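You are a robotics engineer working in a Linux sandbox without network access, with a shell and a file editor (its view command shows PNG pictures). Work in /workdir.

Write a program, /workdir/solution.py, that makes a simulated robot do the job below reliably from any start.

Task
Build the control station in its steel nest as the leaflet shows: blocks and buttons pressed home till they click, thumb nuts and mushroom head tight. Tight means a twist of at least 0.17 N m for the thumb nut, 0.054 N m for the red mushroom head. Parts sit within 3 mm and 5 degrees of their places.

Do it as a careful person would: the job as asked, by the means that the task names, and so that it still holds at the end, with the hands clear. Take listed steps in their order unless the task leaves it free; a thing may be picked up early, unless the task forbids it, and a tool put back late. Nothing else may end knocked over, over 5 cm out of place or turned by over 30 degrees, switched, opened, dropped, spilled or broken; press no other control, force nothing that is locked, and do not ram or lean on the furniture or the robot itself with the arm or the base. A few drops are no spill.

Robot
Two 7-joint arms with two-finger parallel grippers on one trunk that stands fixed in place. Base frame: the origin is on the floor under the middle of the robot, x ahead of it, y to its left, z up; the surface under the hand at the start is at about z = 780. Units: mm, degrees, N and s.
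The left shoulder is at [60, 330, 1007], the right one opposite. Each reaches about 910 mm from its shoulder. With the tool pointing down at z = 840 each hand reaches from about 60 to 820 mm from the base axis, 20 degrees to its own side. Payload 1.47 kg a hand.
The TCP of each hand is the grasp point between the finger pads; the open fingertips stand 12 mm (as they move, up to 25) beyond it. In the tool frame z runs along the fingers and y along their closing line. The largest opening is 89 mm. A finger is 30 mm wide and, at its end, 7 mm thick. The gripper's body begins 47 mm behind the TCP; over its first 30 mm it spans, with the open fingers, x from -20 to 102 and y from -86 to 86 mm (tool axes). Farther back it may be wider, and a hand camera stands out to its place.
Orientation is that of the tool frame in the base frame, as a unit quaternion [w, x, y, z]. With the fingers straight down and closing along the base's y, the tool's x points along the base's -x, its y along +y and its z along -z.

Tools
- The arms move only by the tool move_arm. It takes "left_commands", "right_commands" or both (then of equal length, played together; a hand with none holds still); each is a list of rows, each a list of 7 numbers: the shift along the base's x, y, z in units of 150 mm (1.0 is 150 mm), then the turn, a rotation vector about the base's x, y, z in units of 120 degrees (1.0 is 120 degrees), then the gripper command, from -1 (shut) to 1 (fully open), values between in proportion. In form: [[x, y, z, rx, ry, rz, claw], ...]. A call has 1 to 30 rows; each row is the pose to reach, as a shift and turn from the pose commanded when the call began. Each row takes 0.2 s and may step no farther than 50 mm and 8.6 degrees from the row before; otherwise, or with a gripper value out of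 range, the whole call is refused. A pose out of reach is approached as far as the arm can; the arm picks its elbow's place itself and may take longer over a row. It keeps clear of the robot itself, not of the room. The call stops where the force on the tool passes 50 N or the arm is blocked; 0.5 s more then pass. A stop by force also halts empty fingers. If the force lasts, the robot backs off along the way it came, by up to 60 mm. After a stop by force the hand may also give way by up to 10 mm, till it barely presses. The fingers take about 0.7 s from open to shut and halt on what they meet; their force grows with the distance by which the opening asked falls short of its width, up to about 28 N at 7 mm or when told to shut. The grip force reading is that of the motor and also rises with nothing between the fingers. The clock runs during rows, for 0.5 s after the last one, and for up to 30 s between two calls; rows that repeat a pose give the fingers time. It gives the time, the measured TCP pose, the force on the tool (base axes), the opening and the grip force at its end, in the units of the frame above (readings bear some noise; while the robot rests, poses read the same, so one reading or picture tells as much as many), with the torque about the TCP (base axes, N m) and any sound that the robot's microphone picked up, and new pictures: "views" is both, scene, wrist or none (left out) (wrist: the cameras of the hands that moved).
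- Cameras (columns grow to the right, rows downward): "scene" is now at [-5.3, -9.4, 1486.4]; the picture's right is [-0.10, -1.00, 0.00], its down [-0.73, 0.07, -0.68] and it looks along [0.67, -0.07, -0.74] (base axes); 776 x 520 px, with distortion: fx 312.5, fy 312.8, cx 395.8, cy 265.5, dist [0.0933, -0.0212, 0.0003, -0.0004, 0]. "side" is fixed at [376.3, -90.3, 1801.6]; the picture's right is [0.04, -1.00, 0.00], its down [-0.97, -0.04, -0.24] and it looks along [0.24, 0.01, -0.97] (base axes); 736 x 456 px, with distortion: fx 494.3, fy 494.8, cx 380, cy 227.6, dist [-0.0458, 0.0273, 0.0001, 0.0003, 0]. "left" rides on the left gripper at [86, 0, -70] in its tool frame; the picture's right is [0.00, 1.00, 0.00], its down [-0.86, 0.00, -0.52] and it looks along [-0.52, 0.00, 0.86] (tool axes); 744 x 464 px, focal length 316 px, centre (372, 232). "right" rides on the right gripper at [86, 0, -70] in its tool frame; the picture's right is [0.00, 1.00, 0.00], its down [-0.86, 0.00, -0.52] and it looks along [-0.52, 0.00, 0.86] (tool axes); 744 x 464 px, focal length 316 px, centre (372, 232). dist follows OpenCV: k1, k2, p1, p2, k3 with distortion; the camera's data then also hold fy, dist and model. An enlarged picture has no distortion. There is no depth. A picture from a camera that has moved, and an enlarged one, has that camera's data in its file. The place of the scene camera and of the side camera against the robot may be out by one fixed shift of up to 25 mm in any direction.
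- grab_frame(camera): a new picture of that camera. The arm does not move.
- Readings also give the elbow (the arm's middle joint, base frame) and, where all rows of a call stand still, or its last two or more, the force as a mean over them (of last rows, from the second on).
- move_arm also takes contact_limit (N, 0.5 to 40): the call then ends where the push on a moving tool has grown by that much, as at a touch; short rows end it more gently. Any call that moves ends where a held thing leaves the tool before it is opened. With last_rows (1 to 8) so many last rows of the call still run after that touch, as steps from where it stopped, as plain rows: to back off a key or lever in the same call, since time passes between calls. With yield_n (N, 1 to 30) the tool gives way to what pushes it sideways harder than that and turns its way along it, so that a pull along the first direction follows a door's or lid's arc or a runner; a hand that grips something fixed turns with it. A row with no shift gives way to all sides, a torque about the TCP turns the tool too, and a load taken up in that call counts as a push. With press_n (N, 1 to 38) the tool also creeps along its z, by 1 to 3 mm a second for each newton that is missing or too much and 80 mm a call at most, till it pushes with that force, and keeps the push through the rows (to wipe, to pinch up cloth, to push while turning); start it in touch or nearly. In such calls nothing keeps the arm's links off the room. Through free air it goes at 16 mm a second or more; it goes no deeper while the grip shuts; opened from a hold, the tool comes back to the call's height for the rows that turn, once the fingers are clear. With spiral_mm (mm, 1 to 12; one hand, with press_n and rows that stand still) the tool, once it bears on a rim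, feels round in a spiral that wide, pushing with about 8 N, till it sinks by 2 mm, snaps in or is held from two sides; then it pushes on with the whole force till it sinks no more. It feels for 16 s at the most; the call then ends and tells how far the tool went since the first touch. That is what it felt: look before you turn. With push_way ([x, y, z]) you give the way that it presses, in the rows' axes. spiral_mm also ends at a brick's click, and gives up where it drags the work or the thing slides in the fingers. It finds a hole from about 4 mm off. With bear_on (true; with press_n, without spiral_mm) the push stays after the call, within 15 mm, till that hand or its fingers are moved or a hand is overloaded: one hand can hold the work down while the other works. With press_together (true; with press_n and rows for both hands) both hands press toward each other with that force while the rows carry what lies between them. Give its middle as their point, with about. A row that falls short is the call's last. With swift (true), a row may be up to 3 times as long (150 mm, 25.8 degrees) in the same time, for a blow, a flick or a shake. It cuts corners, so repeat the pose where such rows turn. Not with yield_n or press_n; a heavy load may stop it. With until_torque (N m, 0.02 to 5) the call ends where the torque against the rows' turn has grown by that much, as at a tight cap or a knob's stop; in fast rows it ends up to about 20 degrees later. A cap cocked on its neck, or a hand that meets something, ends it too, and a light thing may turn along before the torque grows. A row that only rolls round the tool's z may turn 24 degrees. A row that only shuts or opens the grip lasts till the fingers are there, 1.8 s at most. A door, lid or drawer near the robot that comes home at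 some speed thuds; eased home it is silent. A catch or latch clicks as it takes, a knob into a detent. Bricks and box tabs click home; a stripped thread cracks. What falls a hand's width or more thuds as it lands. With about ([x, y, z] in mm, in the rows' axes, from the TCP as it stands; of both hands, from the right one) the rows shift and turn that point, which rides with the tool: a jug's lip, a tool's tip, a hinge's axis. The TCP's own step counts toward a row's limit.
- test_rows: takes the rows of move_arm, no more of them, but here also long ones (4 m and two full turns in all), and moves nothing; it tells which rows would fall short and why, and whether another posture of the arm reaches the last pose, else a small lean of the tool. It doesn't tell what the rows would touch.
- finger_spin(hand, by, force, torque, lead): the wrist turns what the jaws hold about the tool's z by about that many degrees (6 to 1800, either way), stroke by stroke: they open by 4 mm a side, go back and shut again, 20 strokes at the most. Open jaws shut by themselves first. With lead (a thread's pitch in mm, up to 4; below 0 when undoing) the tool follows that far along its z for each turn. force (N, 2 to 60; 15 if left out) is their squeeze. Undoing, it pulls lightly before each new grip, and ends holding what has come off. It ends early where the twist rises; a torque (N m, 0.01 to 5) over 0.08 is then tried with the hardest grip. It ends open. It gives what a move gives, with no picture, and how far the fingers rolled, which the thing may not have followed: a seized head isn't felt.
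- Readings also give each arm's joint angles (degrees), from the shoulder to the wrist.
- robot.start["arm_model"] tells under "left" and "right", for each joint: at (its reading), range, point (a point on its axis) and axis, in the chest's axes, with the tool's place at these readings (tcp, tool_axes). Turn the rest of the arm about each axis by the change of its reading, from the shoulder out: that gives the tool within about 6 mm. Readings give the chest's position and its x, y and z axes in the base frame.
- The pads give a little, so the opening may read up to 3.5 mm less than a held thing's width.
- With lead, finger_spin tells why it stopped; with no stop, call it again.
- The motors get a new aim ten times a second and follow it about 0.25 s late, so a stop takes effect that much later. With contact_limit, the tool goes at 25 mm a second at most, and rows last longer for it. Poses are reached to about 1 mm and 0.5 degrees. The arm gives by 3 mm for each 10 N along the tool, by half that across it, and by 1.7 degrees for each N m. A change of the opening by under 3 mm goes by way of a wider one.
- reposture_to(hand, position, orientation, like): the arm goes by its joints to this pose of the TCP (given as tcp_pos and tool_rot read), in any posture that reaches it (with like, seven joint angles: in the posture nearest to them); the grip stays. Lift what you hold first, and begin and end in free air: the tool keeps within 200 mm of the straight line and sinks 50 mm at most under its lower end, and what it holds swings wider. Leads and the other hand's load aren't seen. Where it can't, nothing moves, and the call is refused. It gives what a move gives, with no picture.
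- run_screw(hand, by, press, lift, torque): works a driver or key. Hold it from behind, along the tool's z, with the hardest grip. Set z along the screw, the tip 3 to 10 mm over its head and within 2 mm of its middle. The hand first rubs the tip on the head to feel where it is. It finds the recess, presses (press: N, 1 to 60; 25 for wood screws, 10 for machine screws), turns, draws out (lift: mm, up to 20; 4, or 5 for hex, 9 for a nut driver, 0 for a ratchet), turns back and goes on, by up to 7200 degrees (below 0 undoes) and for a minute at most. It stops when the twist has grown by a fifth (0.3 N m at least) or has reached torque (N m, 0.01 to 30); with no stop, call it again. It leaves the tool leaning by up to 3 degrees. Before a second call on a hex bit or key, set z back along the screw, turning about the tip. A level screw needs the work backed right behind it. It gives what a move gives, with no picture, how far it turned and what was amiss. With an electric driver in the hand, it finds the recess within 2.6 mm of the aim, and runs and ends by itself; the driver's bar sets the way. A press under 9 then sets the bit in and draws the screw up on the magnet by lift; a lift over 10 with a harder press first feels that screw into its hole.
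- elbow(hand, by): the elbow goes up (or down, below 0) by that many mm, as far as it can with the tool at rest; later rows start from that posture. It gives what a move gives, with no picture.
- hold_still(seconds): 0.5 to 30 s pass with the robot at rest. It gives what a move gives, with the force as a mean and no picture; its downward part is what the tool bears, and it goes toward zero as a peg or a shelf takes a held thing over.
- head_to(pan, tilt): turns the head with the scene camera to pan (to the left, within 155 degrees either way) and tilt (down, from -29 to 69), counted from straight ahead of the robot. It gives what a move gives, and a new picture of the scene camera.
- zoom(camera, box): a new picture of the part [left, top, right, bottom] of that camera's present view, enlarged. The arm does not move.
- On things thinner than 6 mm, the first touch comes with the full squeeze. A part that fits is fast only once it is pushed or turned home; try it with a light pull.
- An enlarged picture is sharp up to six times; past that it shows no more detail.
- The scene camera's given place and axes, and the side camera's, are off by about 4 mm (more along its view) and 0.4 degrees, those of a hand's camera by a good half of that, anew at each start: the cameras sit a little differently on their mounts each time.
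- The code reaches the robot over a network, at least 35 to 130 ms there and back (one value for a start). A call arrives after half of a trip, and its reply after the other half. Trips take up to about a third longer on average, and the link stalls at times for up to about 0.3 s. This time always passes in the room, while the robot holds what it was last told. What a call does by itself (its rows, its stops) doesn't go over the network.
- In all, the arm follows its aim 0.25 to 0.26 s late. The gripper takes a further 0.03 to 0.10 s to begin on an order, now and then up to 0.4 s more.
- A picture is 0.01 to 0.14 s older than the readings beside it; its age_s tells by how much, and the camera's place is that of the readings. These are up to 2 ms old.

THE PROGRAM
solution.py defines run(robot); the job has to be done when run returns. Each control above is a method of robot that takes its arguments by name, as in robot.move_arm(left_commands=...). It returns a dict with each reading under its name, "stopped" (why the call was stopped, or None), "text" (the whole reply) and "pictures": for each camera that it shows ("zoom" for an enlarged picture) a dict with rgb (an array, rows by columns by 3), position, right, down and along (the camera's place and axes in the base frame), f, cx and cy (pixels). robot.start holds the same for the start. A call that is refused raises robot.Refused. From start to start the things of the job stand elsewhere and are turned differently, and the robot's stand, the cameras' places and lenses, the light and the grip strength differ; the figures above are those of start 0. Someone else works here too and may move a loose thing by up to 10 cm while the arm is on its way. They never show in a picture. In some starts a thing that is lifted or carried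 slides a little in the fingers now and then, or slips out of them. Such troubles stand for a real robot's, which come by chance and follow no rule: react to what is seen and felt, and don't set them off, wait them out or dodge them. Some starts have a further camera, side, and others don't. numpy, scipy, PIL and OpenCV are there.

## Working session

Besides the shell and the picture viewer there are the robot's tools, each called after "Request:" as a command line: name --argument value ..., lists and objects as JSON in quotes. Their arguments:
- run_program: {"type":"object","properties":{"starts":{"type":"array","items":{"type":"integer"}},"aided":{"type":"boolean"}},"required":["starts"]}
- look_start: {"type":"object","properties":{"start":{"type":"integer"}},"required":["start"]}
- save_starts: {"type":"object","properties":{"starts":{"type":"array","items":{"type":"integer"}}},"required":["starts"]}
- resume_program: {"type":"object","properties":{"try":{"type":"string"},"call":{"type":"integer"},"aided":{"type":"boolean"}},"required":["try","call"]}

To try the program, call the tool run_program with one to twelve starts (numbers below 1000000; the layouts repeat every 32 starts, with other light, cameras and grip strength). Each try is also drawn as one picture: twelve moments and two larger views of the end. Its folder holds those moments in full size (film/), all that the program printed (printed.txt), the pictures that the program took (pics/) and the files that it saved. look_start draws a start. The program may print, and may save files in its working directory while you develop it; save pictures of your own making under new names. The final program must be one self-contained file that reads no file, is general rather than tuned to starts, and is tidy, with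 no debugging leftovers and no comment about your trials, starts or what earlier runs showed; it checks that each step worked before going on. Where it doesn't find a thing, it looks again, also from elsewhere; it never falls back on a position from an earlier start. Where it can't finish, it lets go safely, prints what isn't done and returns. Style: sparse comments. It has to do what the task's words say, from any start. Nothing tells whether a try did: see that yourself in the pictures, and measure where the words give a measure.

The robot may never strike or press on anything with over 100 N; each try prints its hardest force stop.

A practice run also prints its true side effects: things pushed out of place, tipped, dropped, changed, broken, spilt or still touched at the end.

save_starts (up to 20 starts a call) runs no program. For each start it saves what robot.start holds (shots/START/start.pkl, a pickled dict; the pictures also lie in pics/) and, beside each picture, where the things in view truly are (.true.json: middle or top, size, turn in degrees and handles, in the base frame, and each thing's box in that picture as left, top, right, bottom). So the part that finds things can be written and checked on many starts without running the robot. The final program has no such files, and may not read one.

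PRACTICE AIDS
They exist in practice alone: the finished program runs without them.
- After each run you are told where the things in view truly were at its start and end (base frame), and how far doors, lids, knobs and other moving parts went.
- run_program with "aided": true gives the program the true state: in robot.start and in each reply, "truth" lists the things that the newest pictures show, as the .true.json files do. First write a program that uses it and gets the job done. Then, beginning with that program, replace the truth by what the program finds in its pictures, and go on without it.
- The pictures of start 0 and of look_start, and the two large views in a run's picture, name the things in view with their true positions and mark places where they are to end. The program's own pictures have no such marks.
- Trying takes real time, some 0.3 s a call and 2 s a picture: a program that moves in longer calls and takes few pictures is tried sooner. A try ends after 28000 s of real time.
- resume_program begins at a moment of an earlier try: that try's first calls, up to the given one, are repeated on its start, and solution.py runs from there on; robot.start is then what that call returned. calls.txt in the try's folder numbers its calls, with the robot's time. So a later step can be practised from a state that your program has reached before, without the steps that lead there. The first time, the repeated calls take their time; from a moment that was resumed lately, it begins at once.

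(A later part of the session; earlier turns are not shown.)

Request:
run_program --starts '[1,14,11,3]' --aided true

```text
start 1: the program ran to its end; ended at 557 s after 340 calls; force stops 0; side effects: block blue was pushed out of place; block blue was dropped, not set down; picture: runs/013_start1/film.png
truly, at the start (base frame, mm): steel nest middle [572.0, 29.0, 789.0], turned -88.0 degrees; station box middle [490.0, 315.0, 817.0], turned -90.0 degrees; cable gland middle [562.0, 439.0, 794.0], turned -11.0 degrees; cable gland middle [724.0, 200.0, 790.0], turned -2.0 degrees; station cover middle [580.0, 315.0, 795.0], turned -90.0 degrees; green contact block middle [468.0, -43.0, 797.0], turned 162.0 degrees; blue lamp block middle [536.0, -375.0, 801.0], turned -11.0 degrees; red contact block middle [747.0, -40.0, 797.0], turned 133.0 degrees; thumb nut middle [473.0, 11.0, 788.0], turned 26.0 degrees; thumb nut middle [730.0, -190.0, 788.0], turned 46.0 degrees; green run button middle [512.0, -202.0, 797.0], turned 0.0 degrees; blue pilot lens middle [695.0, -132.0, 794.0], turned 98.0 degrees; stop actuator middle [655.0, -277.0, 803.0], turned -9.0 degrees; red mushroom head middle [621.0, -373.0, 796.0], turned -123.0 degrees; housing tray middle [558.0, 315.0, 787.0], turned -90.0 degrees; button tray middle [558.0, -255.0, 787.0], turned -90.0 degrees
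truly, at the end (base frame, mm): steel nest middle [572.0, 29.0, 789.0], turned -88.0 degrees; station box middle [571.0, 30.0, 823.0], turned -88.0 degrees; cable gland middle [575.0, -75.0, 810.0], turned -88.0 degrees; cable gland middle [724.0, 200.0, 790.0], turned -2.0 degrees; station cover middle [580.0, 315.0, 795.0], turned -90.0 degrees; green contact block middle [569.0, 72.0, 812.0], turned 93.0 degrees; blue lamp block middle [571.0, 30.0, 812.0], turned -88.0 degrees; red contact block middle [573.0, -12.0, 812.0], turned 92.0 degrees; thumb nut middle [473.0, 11.0, 788.0], turned 26.0 degrees; thumb nut middle [730.0, -190.0, 788.0], turned 46.0 degrees; green run button middle [512.0, -202.0, 797.0], turned 0.0 degrees; blue pilot lens middle [695.0, -132.0, 794.0], turned 98.0 degrees; stop actuator middle [655.0, -277.0, 803.0], turned -9.0 degrees; red mushroom head middle [621.0, -373.0, 796.0], turned -123.0 degrees; orange wooden block middle [427.0, -475.0, 802.0], turned -3.0 degrees; yellow wooden block middle [430.0, -545.0, 802.0], turned 8.0 degrees
gland: it is no longer where it was
gland: no hand can get hold of it
gland: no hand can get hold of it
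gland: no hand can get hold of it
gland: no hand can get hold of it
gland: no hand can get hold of it
gland: no hand can get hold of it
gland: no hand can get hold of it
gland: no hand can get hold of it
gland: no hand can get hold of it
gland: no hand can get hold of it
Stopped: too many tries
Not done: gland, cover, thumb nut, thumb nut, run button, pilot lens, stop actuator, mushroom head

start 14: the program ran to its end; ended at 773 s after 514 calls; force stops 0; side effects: cs head is still touched; picture: runs/013_start14/film.png
truly, at the start (base frame, mm): steel nest middle [563.0, 130.0, 789.0], turned -90.0 degrees; station box middle [490.0, 415.0, 817.0], turned -90.0 degrees; cable gland middle [649.0, 422.0, 794.0], turned -139.0 degrees; cable gland middle [429.0, 239.0, 790.0], turned 50.0 degrees; station cover middle [580.0, 415.0, 795.0], turned -90.0 degrees; green contact block middle [414.0, -122.0, 797.0], turned 20.0 degrees; blue lamp block middle [571.0, -121.0, 801.0], turned -133.0 degrees; red contact block middle [484.0, -107.0, 801.0], turned -157.0 degrees; thumb nut middle [461.0, 96.0, 788.0], turned 124.0 degrees; thumb nut middle [665.0, 214.0, 788.0], turned -101.0 degrees; green run button middle [617.0, -223.0, 797.0], turned 100.0 degrees; blue pilot lens middle [646.0, 122.0, 794.0], turned 148.0 degrees; stop actuator middle [696.0, 138.0, 799.0], turned -93.0 degrees; red mushroom head middle [656.0, -152.0, 796.0], turned 54.0 degrees; button tray middle [558.0, -155.0, 787.0], turned -90.0 degrees; orange wooden block middle [441.0, -387.0, 802.0], turned -11.0 degrees
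truly, at the end (base frame, mm): steel nest middle [563.0, 130.0, 789.0], turned -90.0 degrees; station box middle [564.0, 130.0, 823.0], turned -90.0 degrees; cable gland middle [564.0, 234.0, 810.0], turned 90.0 degrees; cable gland middle [563.0, 25.0, 810.0], turned -90.0 degrees; station cover middle [564.0, 129.0, 831.0], turned -90.0 degrees; green contact block middle [564.0, 172.0, 812.0], turned 90.0 degrees; blue lamp block middle [564.0, 130.0, 812.0], turned -90.0 degrees; red contact block middle [564.0, 88.0, 812.0], turned -90.0 degrees; thumb nut middle [564.0, 210.0, 850.0], turned 112.0 degrees; thumb nut middle [564.0, 50.0, 850.0], turned -140.0 degrees; green run button middle [564.0, 171.0, 845.0], turned 145.0 degrees; blue pilot lens middle [564.0, 129.0, 847.0], turned 103.0 degrees; stop actuator middle [564.0, 87.0, 851.0], turned -138.0 degrees; red mushroom head middle [330.0, -438.0, 1071.0], turned -32.0 degrees; yellow wooden block middle [434.0, -457.0, 802.0], turned 0.0 degrees; orange wooden block middle [441.0, -387.0, 802.0], turned -11.0 degrees
mushroom head: it cannot be put in with this hold
mushroom head: the spot is taken
mushroom head: the spot is taken
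mushroom head: the spot is taken
mushroom head: the spot is taken
mushroom head: the spot is taken
mushroom head: the spot is taken
mushroom head: the spot is taken
mushroom head: the spot is taken
mushroom head: the spot is taken
Stopped: too many tries
Not done: mushroom head

start 11: the program ran to its end; ended at 351 s after 199 calls; force stops 0; side effects: none; picture: runs/013_start11/film.png
truly, at the start (base frame, mm): steel nest middle [434.0, 127.0, 789.0], turned 66.0 degrees; station box middle [490.0, 415.0, 817.0], turned -90.0 degrees; cable gland middle [653.0, 407.0, 794.0], turned 2.0 degrees; cable gland middle [743.0, 40.0, 790.0], turned 38.0 degrees; station cover middle [580.0, 415.0, 795.0], turned -90.0 degrees; green contact block middle [509.0, -109.0, 801.0], turned 161.0 degrees; blue lamp block middle [640.0, -90.0, 801.0], turned -68.0 degrees; red contact block middle [659.0, 96.0, 797.0], turned -144.0 degrees; thumb nut middle [601.0, 221.0, 788.0], turned 60.0 degrees; thumb nut middle [648.0, 152.0, 788.0], turned 124.0 degrees; green run button middle [558.0, -240.0, 797.0], turned 0.0 degrees; blue pilot lens middle [662.0, 36.0, 794.0], turned 76.0 degrees; stop actuator middle [585.0, 59.0, 799.0], turned 76.0 degrees; red mushroom head middle [465.0, -185.0, 795.0], turned 117.0 degrees; button tray middle [558.0, -155.0, 787.0], turned -90.0 degrees; orange wooden block middle [478.0, -375.0, 802.0], turned -8.0 degrees
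truly, at the end (base frame, mm): steel nest middle [434.0, 127.0, 789.0], turned 66.0 degrees; station box middle [435.0, 127.0, 823.0], turned 66.0 degrees; cable gland middle [653.0, 407.0, 794.0], turned 2.0 degrees; cable gland middle [743.0, 40.0, 790.0], turned 38.0 degrees; station cover middle [580.0, 415.0, 795.0], turned -90.0 degrees; green contact block middle [418.0, 89.0, 812.0], turned -114.0 degrees; blue lamp block middle [435.0, 127.0, 812.0], turned -114.0 degrees; red contact block middle [451.0, 166.0, 812.0], turned -114.0 degrees; thumb nut middle [601.0, 221.0, 788.0], turned 60.0 degrees; thumb nut middle [648.0, 152.0, 788.0], turned 124.0 degrees; green run button middle [558.0, -240.0, 797.0], turned 0.0 degrees; blue pilot lens middle [662.0, 36.0, 794.0], turned 76.0 degrees; stop actuator middle [585.0, 59.0, 799.0], turned 76.0 degrees; red mushroom head middle [465.0, -185.0, 795.0], turned 117.0 degrees; yellow wooden block middle [475.0, -444.0, 802.0], turned 3.0 degrees; orange wooden block middle [478.0, -375.0, 802.0], turned -8.0 degrees
blue lamp block: something is in the way of the fingers
red contact block: it is no longer where it was
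gland: it is no longer where it was
gland: no hand can get hold of it
gland: no hand can get hold of it
gland: no hand can get hold of it
gland: no hand can get hold of it
gland: no hand can get hold of it
gland: no hand can get hold of it
gland: no hand can get hold of it
gland: no hand can get hold of it
gland: no hand can get hold of it
Stopped: too many tries
Not done: gland, gland, cover, thumb nut, thumb nut, run button, pilot lens, stop actuator, mushroom head

start 3: the program ran to its end; ended at 844 s after 542 calls; force stops 0; side effects: cs run is still touched; picture: runs/013_start3/film.png
truly, at the start (base frame, mm): steel nest middle [575.0, 133.0, 789.0], turned -94.0 degrees; station box middle [518.0, 435.0, 817.0], turned 104.0 degrees; cable gland middle [640.0, 301.0, 794.0], turned -163.0 degrees; cable gland middle [413.0, 425.0, 790.0], turned -149.0 degrees; station cover middle [719.0, 202.0, 791.0], turned 92.0 degrees; green contact block middle [516.0, -45.0, 801.0], turned -164.0 degrees; blue lamp block middle [464.0, -263.0, 801.0], turned 64.0 degrees; red contact block middle [478.0, 47.0, 797.0], turned 141.0 degrees; thumb nut middle [447.0, 191.0, 788.0], turned 16.0 degrees; thumb nut middle [732.0, -105.0, 788.0], turned 164.0 degrees; green run button middle [661.0, -107.0, 797.0], turned -18.0 degrees; blue pilot lens middle [715.0, -6.0, 794.0], turned 30.0 degrees; stop actuator middle [608.0, -176.0, 803.0], turned 167.0 degrees; red mushroom head middle [494.0, -168.0, 795.0], turned -166.0 degrees; button tray middle [558.0, -155.0, 787.0], turned -90.0 degrees; housing tray middle [558.0, 415.0, 787.0], turned -90.0 degrees
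truly, at the end (base frame, mm): steel nest middle [575.0, 133.0, 789.0], turned -94.0 degrees; station box middle [575.0, 133.0, 823.0], turned -94.0 degrees; cable gland middle [583.0, 237.0, 810.0], turned 86.0 degrees; cable gland middle [568.0, 29.0, 810.0], turned -94.0 degrees; station cover middle [576.0, 132.0, 831.0], turned -94.0 degrees; green contact block middle [578.0, 175.0, 812.0], turned -94.0 degrees; blue lamp block middle [575.0, 133.0, 812.0], turned 86.0 degrees; red contact block middle [573.0, 91.0, 812.0], turned 86.0 degrees; thumb nut middle [581.0, 213.0, 850.0], turned -7.0 degrees; thumb nut middle [570.0, 53.0, 850.0], turned 165.0 degrees; green run button middle [330.0, 430.0, 1064.0], turned 87.0 degrees; blue pilot lens middle [715.0, -6.0, 794.0], turned 30.0 degrees; stop actuator middle [608.0, -176.0, 803.0], turned 167.0 degrees; red mushroom head middle [494.0, -168.0, 795.0], turned -166.0 degrees; yellow wooden block middle [440.0, -454.0, 802.0], turned -3.0 degrees; orange wooden block middle [451.0, -385.0, 802.0], turned -14.0 degrees
run button: it sits badly in the fingers
run button: it is no longer where it was
run button: it sits badly in the fingers
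run button: it sits badly in the fingers
run button: it sits badly in the fingers
run button: it sits badly in the fingers
run button: it is no longer where it was
run button: it sits badly in the fingers
run button: it sits badly in the fingers
run button: it sits badly in the fingers
Stopped: too many tries
Not done: run button, pilot lens, stop actuator, mushroom head
```

```bash
cd /workdir; cut -c1-230 runs/013_start14/log.txt | head -150
```

```text
[  11 c5]   MOVE OFF left [0.1 1.1 3.7] [430. 250. 930.] [-22.4, -18.2, 32.4, 138.4, 11.8, 57.7, 132.4]
[  14 c7]   MOVE OFF left [ 0.7 -0.5 -4.1] [ 330.  430. 1090.] [-21.0, -37.0, 0.6, 130.0, 0.3, 86.9, 69.3]
[  23 c13]   MOVE OFF left [-2.6 -0.4 -0.5] [ 586.  466. 1100.] [-17.5, 13.5, 3.6, 78.4, -0.9, 88.0, 75.9]
[  26 c15]   MOVE OFF left [-1.6  2.4  0.1] [ 534.  314. 1100.] [-8.4, -0.8, 9.9, 96.0, 0.3, 84.7, 91.5]
[  27 c17]   MOVE OFF left [-1.   2.3 -2.2] [ 586.  286. 1100.] [-5.7, 10.7, 11.7, 82.5, -2.0, 87.1, 96.0]
[  29 c19]   MOVE OFF left [ 0.  -0.5  3.7] [ 504.  144. 1100.] [4.0, 1.1, 19.0, 93.3, -0.3, 85.6, 113.0]
[  62 c46]   MOVE OFF right [ 1.1 -3.6  1.1] [ 586. -314. 1100.] [-7.1, 10.9, 9.7, 81.7, -1.7, 87.8, 92.5]
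[  65 c48]   MOVE OFF right [ 0.9  2.7 -0.1] [ 534. -286. 1100.] [-5.3, 0.2, 11.1, 94.9, -0.4, 84.9, 95.7]
[  86 c70] search () {} 0s views [3, 6, 9, 12, 15, 18, 21, 24, 27, 30] missing []
[  86 c70] height 779.45 missing [] clutter 5967 [(array([-2.19, -0.04, -2.56]), array([ 0.09, -0.12,  0.19])), (array([0.29, 0.53, 3.59]), array([0.07, 0.07, 0.31]))] real 353
[  86 c70]    nest 0.81 True [563. 130. 779.] -90 err xy [ 0.3 -0.4] foot -0.7 yaw 0.0 tilt 0.0/0
[  86 c70]    button tray 0.94 True [ 558. -155.  780.] -90 err xy [-0.2 -0.3] foot -0.5 yaw -0.0 tilt 0.0/0
[  86 c70]    housing tray 0.81 True [558. 414. 779.] 90 err xy [-0.1 -0.7] foot -0.7 yaw 0.0 tilt 0.0/0
[  86 c70]    cover 0.74 True [580. 415. 783.] -90 err xy [ 0.  -0.4] foot -0.6 yaw 0.0 tilt 0.0/0
[  86 c70]    box 0.69 True [490. 414. 783.] -90 err xy [-0.1 -0.5] foot -0.8 yaw 0.0 tilt 0.1/0
[  86 c70]    thumb nut 0.91 True [461.  96. 779.] 0 err xy [-0.3 -0.5] foot -0.6 yaw 0.0 tilt 0.0/0
[  86 c70]    thumb nut 0.88 True [665. 213. 779.] 0 err xy [-0.1 -0.6] foot -0.6 yaw 0.0 tilt 0.0/0
[  86 c70]    mushroom head 0.88 True [ 656. -152.  783.] 0 err xy [ 0.3 -0.5] foot 0.5 yaw 0.0 tilt 0.0/4
[  86 c70]    gland 0.80 True [429. 239. 779.] 51 err xy [ 0.3 -0. ] foot -0.5 yaw 0.6 tilt 0.0/0
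[  86 c70]    gland 0.76 True [649. 421. 783.] -139 err xy [-0.3 -0.7] foot -0.6 yaw 0.1 tilt 0.0/0
[  86 c70]    stop actuator 0.75 True [696. 137. 779.] 0 err xy [-0.1 -0.5] foot -0.6 yaw 0.0 tilt 0.0/1
[  86 c70]    red contact block 0.82 True [ 484. -107.  783.] 23 err xy [-0.3 -0.1] foot -0.5 yaw 0.1 tilt 0.0/0
[  86 c70]    green contact block 0.82 True [ 414. -123.  779.] 21 err xy [ 0.1 -0.6] foot -0.5 yaw 0.7 tilt 0.0/0
[  86 c70]    run button 0.67 True [ 617. -223.  783.] 0 err xy [ 0.1 -0.3] foot -0.5 yaw 0.0 tilt 0.0/0
[  86 c70]    blue lamp block 0.75 True [ 571. -121.  783.] -133 err xy [ 0.  -0.3] foot -0.6 yaw 0.1 tilt 0.0/0
[  86 c70]    pilot lens 0.63 True [646. 122. 779.] 0 err xy [ 0.3 -0.4] foot -0.5 yaw 0.0 tilt 0.0/0
[  86 c70] PLAN box [490. 414. 783.] direct left cost 1.1 w 56 op 72 [ 0.  0. 13.] lean 0 real 353
[ 126 c75]   confirm #31 box sc 0.67 [490.  414.9 783.4] err xy [-0. -0.] foot -0.7 yaw -0.0 tilt 0.0/0
[ 130 c77]   feel False [-0.9  0.5  0.1] j [-33.3, 8.4, 21.9, 134.8, -4.8, 37.4, -97.9] posture [ 365. -101.]
[ 132 c79]   load #32 box sc 0.57 [489.5 415.1 783.3] err xy [0.5 0.2] foot -0.8 yaw -0.0 tilt 0.0/0
[ 132 c79]       inhand [ 0.24 -0.05 35.53] [0.03 0.05] w 56.2 shifted
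[ 137 c82]   load #33 box sc 0.58 [492.9 129.4 831.1] err xy [-0.1  0.5] foot -1.0 yaw -0.1 tilt 0.0/0
[ 137 c82]       inhand [ 0.23 -0.03 35.54] [0.08 0.06] w 56.2 
[ 137 c82]   base #33 nest sc 0.00 [563.3 129.6 779.4] err xy [ 0.3 -0.4] foot -0.7 yaw 0.0 tilt 0.0/0
[ 137 c82]       moved [0. 0. 0.] 0.0
[ 140 c84]   settle 1 [-0.1 -0.1 -0. ] [ 0.1  0.1 -0.2]
[ 140 c85]   load #34 box sc 0.59 [563.2 129.5 800.3] err xy [0.2 0.5] foot -0.8 yaw -0.0 tilt 0.0/0
[ 140 c85]       inhand [ 0.22 -0.03 35.54] [0.09 0.05] w 56.2 
[ 142 c86]   press 3 [-0.2 -0.  11. ] -> [0.3 0.1 2.2] F [ 0.3  0.6 -0.7] w 56.2
[ 144 c87]   press 8 [0.3 0.1 2.2] -> [ 0.4  0.2 -0.2] F [-4.3  2.   6.6] w 56.2
[ 147 c89]   MOVE OFF left [ 0.25  0.1  -4.55] [563.45 130.1  869.75] [-10.9, 24.0, 36.2, 108.3, -17.5, 53.0, -56.5]
[ 147 c90]   base #35 nest sc 0.85 [563.  130.  779.4] err xy [ 0. -0.] foot -0.7 yaw -0.0 tilt 0.0/0
[ 147 c90]       moved [-0.27  0.31  0.  ] -0.05
[ 147 c90]   verify #35 box sc 0.64 [563.8 129.4 789.1] err xy [-0.2 -0.5] foot -1.1 yaw 0.0 tilt 0.1/0
[ 147 c90]       off seat [ 0.76 -0.55 -0.32]
[ 147 c90] PLAN green contact block [ 414. -123.  779.] direct left cost 2.0 w 20 op 27 [ 0.  6. 16.] lean 0 real 406
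[ 151 c92]   confirm #36 green contact block sc 0.90 [ 414.3 -122.3  779.5] err xy [ 0.3 -0.3] foot -0.5 yaw 0.3 tilt 0.0/0
[ 155 c94]   feel False [ 1.1 -0.4  0.4] j [21.3, 34.3, 35.4, 101.8, -24.3, 52.1, -2.4] posture [499. -18.]
[ 156 c96]   load #37 green contact block sc 0.86 [ 414.7 -122.2  779.4] err xy [-0.3 -0.3] foot -0.7 yaw 0.3 tilt 0.0/0
[ 156 c96]       inhand [ 5.   -0.   41.96] [-0.01 -0.08] w 20.1 shifted
[ 161 c99]   load #38 green contact block sc 0.86 [564.1 170.4 834.4] err xy [-0.9 -0.6] foot -0.6 yaw 0.1 tilt 0.0/0
[ 161 c99]       inhand [ 4.95 -0.07 41.96] [ 0.09 -0.  ] w 20.1 
[ 161 c99]   base #38 box sc 0.73 [562.9 128.9 789.1] err xy [-1.1 -1. ] foot -1.1 yaw -0.0 tilt 0.1/0
[ 161 c99]       moved [-0.88 -0.49  0.  ] -0.0
[ 166 c104]   settle 4 [0.4 0.1 0.1] [-0. -0.  0.]
[ 166 c105]   load #39 green contact block sc 0.86 [563.3 170.9 803.4] err xy [-0.7 -0.1] foot -0.6 yaw 0.3 tilt 0.0/0
[ 166 c105]       inhand [ 4.95 -0.03 41.96] [ 0.08 -0.01] w 20.1 
[ 168 c106]   press 3 [ 0.4  0.  10.1] -> [0.6 0.3 1.5] F [-0.6 -0.9  0.2] w 20.1
[ 170 c107]    > move_arm ['heard: snap']
[ 170 c107]   press 15 [0.6 0.3 1.5] -> [0.3 0.6 0.3] F [-7.8  2.2 15.4] w 20.1
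[ 174 c109]   MOVE OFF left [-1.05 -0.9  -7.6 ] [558.05 171.5  880.3 ] [-2.7, 16.9, 22.0, 113.1, -8.2, 51.2, 23.6]
[ 174 c110]   base #40 box sc 0.66 [562.9 129.4 789.1] err xy [-1.1 -0.6] foot -1.1 yaw 0.0 tilt 0.1/0
[ 174 c110]       moved [-0.01  0.44  0.  ] 0.05
[ 174 c110]   verify #40 green contact block sc 0.84 [562.9 171.1 793.1] err xy [-1.1 -0.8] foot -0.9 yaw 0.5 tilt 0.0/0
[ 174 c110]       off seat [ 0.01 -0.22  0.1 ]
[ 174 c110] PLAN blue lamp block [ 571. -121.  783.] direct left cost 2.1 w 20 op 27 [ 0.  0. 16.] lean 0 real 443
[ 178 c111]   MOVE OFF left [-0.6  -0.52 -3.03] [ 571.   -121.28  879.83] [27.3, 52.3, 26.9, 58.1, -21.8, 74.2, 8.0]
[ 178 c112]   confirm #41 blue lamp block sc 0.76 [ 570.7 -121.   783.5] err xy [-0.3 -0. ] foot -0.5 yaw 0.3 tilt 0.0/0
[ 182 c114]   feel False [0.9 1.5 3.1] j [26.3, 53.8, 26.0, 63.9, -22.7, 66.5, 8.9] posture [606.  -2.]
[ 183 c116]   load #42 blue lamp block sc 0.55 [ 571.1 -119.5  783.6] err xy [-0.8  0.5] foot -0.5 yaw 0.8 tilt 0.0/0
[ 183 c116]       inhand [-1.21  0.11 44.53] [ 0.04 -0.02] w 20.1 shifted
[ 188 c119]   load #43 blue lamp block sc 0.66 [563.  130.6 833.5] err xy [-0.9 -0.4] foot -0.6 yaw 0.9 tilt 0.0/0
[ 188 c119]       inhand [-1.09 -0.04 44.54] [ 0.07 -0.23] w 20.1 
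[ 188 c119]   base #43 box sc 0.72 [562.8 129.2 789.1] err xy [-1.2 -0.7] foot -1.1 yaw 0.1 tilt 0.1/0
[ 188 c119]       moved [-0.12 -0.16 -0.  ] 0.03
[ 192 c122]   settle 2 [-0.1 -0.2  0.4] [0.  0.2 0.2]
[ 192 c123]   load #44 blue lamp block sc 0.70 [562.4 128.8 803.7] err xy [-0.5 -0.2] foot -0.3 yaw 0.2 tilt 0.0/0
[ 192 c123]       inhand [-1.15 -0.02 44.54] [ 0.08 -0.21] w 20.1 
[ 194 c124]   press 3 [-0.4 -0.2 10.4] -> [0.  0.1 1.6] F [ 0.2 -0.6  0.9] w 20.1
[ 196 c125]    > move_arm ['heard: snap']
[ 196 c125]   press 15 [0.  0.1 1.6] -> [0.4 0.2 0.5] F [-7.2  2.8 14.7] w 20.1
[ 200 c127]   MOVE OFF left [-0.35  0.3  -8.9 ] [563.95 129.4  883.1 ] [1.9, 20.3, 21.9, 108.3, -9.6, 52.7, 28.4]
[ 200 c128]   base #45 box sc 0.71 [562.9 129.1 789.1] err xy [-0.1 -0.9] foot -1.1 yaw 0.1 tilt 0.1/0
[ 200 c128]       moved [ 0.17 -0.15 -0.  ] 0.06
[ 200 c128]   verify #45 blue lamp block sc 0.81 [562.9 129.  793.1] err xy [-0.1 -1. ] foot -0.9 yaw 0.6 tilt 0.1/0
[ 200 c128]       off seat [-0.01 -0.08  0.06]
[ 200 c128] PLAN red contact block [ 484. -107.  783.] direct left cost 1.0 w 20 op 27 [ 0.  0. 16.] lean 0 real 479
[ 203 c130]   confirm #46 red contact block sc 0.90 [ 483.9 -106.8  783.5] err xy [-0.1  0.2] foot -0.5 yaw 0.4 tilt 0.0/0
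[ 207 c132]   feel False [-0.2 -0.4 -0.4] j [21.4, 39.8, 31.1, 90.7, -23.4, 56.1, -6.9] posture [537. -21.]
[ 208 c134]   load #47 red contact block sc 0.85 [ 483.1 -106.8  783.4] err xy [-0.8  0.2] foot -0.6 yaw 0.5 tilt 0.0/0
[ 208 c134]       inhand [-0.87 -0.07 41.35] [0.04 0.  ] w 20.0 shifted
[ 214 c137]   load #48 red contact block sc 0.81 [563.   87.9 834.3] err xy [-1.  -0.2] foot -0.7 yaw 0.3 tilt 0.0/0
[ 214 c137]       inhand [-0.84 -0.11 41.35] [-0.1  -0.05] w 20.0 
[ 214 c137]   base #48 box sc 0.62 [562.6 129.2 789.1] err xy [-0.4 -0.8] foot -1.1 yaw 0.1 tilt 0.1/0
[ 214 c137]       moved [-0.33  0.11  0.  ] -0.0
[ 219 c142]   settle 4 [-0.2  0.   0.1] [ 0.3 -0.  -0.1]
[ 219 c143]   load #49 red contact block sc 0.81 [562.5  87.1 803.3] err xy [-0.5  0.1] foot -0.8 yaw 0.1 tilt 0.0/0
[ 219 c143]       inhand [-0.95 -0.09 41.36] [-0.1  -0.06] w 20.0 
[ 221 c144]   press 3 [-0.3  0.2 10.1] -> [ 0.1 -0.4  1.3] F [-0.7  0.   2.5] w 20.0
[ 224 c145]    > move_arm ['heard: snap']
[ 224 c145]   press 15 [ 0.1 -0.4  1.3] -> [0.5 0.3 0.2] F [-6.3  3.6 15.4] w 20.0
[ 227 c147]   MOVE OFF left [-1.05 -0.8  -7.7 ] [563.95  87.4  879.7 ] [6.4, 23.8, 22.0, 103.7, -10.8, 54.4, 32.8]
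[ 227 c148]   base #50 box sc 0.65 [562.5 129.1 789.1] err xy [-0.5 -0.8] foot -1.1 yaw 0.1 tilt 0.1/0
[ 227 c148]       moved [-0.13 -0.04  0.  ] -0.06
[ 227 c148]   verify #50 red contact block sc 0.81 [562.5  87.  793.2] err xy [-0.5 -1. ] foot -0.8 yaw 0.3 tilt 0.1/0
[ 227 c148]       off seat [-0.   -0.16  0.07]
[ 227 c148] PLAN gland [429. 239. 779.] direct left cost 2.3 w 20 op 32 [12.   0.  11.5] lean 0 real 519
[ 231 c150]   confirm #51 gland sc 0.85 [429.4 238.9 779.5] err xy [ 0.4 -0.1] foot -0.5 yaw 0.3 tilt 0.0/0
[ 235 c152]   feel False [ 0.3 -0.8  0. ] j [-2.6, -0.2, 15.0, 145.4, 0.2, 34.8, 62.6] posture [316.  63.]
[ 236 c154]   load #52 gland sc 0.86 [429.8 237.7 779.5] err xy [-0.2 -1.3] foot -0.5 yaw 0.0 tilt 0.0/0
[ 236 c154]       inhand [-11.87  -0.03  37.27] [ 0.07 -0.1 ] w 19.9 shifted
[ 244 c157]   load #53 gland sc 0.84 [563.5  24.3 860.4] err xy [-0.4  0.3] foot -0.7 yaw -0.0 tilt 0.0/1
[ 244 c157]       inhand [-11.87   0.1   37.27] [0.28 0.14] w 19.9 
[ 244 c157]   base #53 box sc 0.00 [562.5 129.1 789.1] err xy [-0.5 -0.8] foot -1.1 yaw 0.1 tilt 0.1/0
[ 244 c157]       moved [0. 0. 0.] 0.0
[ 246 c159]   settle 1 [ 0.3 -0.2 -0.3] [-0.3 -0.1 -0. ]
[ 246 c160]   load #54 gland sc 0.85 [563.   24.2 822.1] err xy [0.  0.2] foot -1.0 yaw 0.2 tilt 0.0/1
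[ 246 c160]       inhand [-11.91  -0.08  37.28] [-0.02  0.4 ] w 19.9 
[ 249 c161]   press 3 [ 0.5 -0.3 22.6] -> [ 1.3 -0.7 20.2] F [-0.9 -0.7  3.2] w 19.9
[ 252 c164]   load #55 gland sc 0.84 [562.3  25.5 859.5] err xy [0.3 0.5] foot -0.6 yaw 0.1 tilt 0.0/0
[ 252 c164]       inhand [-11.88   0.09  37.28] [ 0.13 -0.11] w 19.9 
[ 252 c164]   base #55 box sc 0.00 [562.5 129.1 789.1] err xy [-0.5 -0.8] foot -1.1 yaw 0.1 tilt 0.1/0
[ 252 c164]       moved [0. 0. 0.] 0.0
[ 257 c168]   settle 3 [-0.3  0.1  0.3] [ 0.1 -0.  -0. ]
[ 257 c169]   load #56 gland sc 0.86 [562.4  24.6 822.3] err xy [0.4 0.6] foot -0.7 yaw 0.2 tilt 0.0/0
[ 257 c169]       inhand [-11.92  -0.08  37.28] [-0.    0.12] w 19.9 
[ 260 c170]   press 3 [-0.1  0.2 23.3] -> [-0.1 -0.1 20. ] F [-0.7  1.2  2.4] w 19.9
[ 262 c172]   settle 1 [-0.3  0.1 -1.2] [ 0.1 -0.   0.1]
[ 264 c173]   press 3 [ 0.7  0.4 21.8] -> [ 1.  -0.2 20. ] F [-0.8 -0.2  3.5] w 19.9
[ 269 c178]   settle 4 [-0.6  0.3 -0.4] [-0.  -0.1 -0.4]
[ 272 c179]   press 3 [-0.1  1.2 22.6] -> [0.2 0.8 9.8] F [0.2 0.5 0.3] w 19.9
[ 274 c180]   press 8 [0.2 0.8 9.8] -> [ 0.7  0.6 -0.1] F [-2.6  1.3  8.1] w 19.9
[ 278 c182]   MOVE OFF left [-0.25  0.4  -4.95] [563.15  13.1  881.35] [10.6, 31.4, 26.6, 92.9, -15.4, 59.5, -47.9]
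[ 278 c183]   base #57 box sc 0.00 [562.5 129.1 789.1] err xy [-0.5  0.2] foot -1.1 yaw 0.1 tilt 0.1/0
[ 278 c183]       moved [0. 0. 0.] 0.0
[ 278 c183]   verify #57 gland sc 0.72 [562.7  24.7 799.3] err xy [-0.3 -0.3] foot 0.2 yaw 0.2 tilt 0.1/3
[ 278 c183]       off seat [0.13 0.06 0.01]
[ 278 c183] PLAN gland [649. 421. 783.] direct left cost 1.1 w 20 op 32 [12.  0.  6.] lean 0 real 601
[ 282 c185]   confirm #58 gland sc 0.82 [648.6 421.1 783.5] err xy [-0.4 -0.9] foot -0.5 yaw 0.2 tilt 0.0/0
[ 286 c187]   feel False [-0.6  0.1  0.2] j [-5.9, 31.9, -2.8, 99.1, 2.1, 48.9, 31.5] posture [511.  33.]
[ 287 c189]   load #59 gland sc 0.90 [648.5 421.3 783.7] err xy [-0.5 -0.7] foot -0.3 yaw 0.3 tilt 0.0/0
[ 287 c189]       inhand [12.43  0.05 31.81] [ 0.04 -0.1 ] w 20.2 shifted
[ 295 c192]   load #60 gland sc 0.90 [562.5 232.9 861.9] err xy [-0.5 -0.2] foot -0.2 yaw 0.6 tilt 0.0/0
[ 295 c192]       inhand [12.5   0.03 31.82] [ 0.07 -0.12] w 20.2 
[ 295 c192]   base #60 box sc 0.52 [563.  129.2 789.1] err xy [-0.   0.3] foot -1.1 yaw -0.1 tilt 0.1/0
[ 295 c192]       moved [ 0.49  0.08 -0.  ] -0.18
[ 300 c197]   settle 4 [ 0.5  0.3 -0.1] [ 0.1  0.1 -0.2]
[ 300 c198]   load #61 gland sc 0.77 [563.3 233.7 822.3] err xy [ 0.3 -0.2] foot -0.8 yaw -0.2 tilt 0.0/0
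[ 300 c198]       inhand [12.78  0.01 31.66] [0.08 0.95] w 20.2 
[ 303 c199]   press 3 [ 0.4  0.  23.1] -> [ 1.  -0.5 20.1] F [-1.1  0.2  3.4] w 20.2
```

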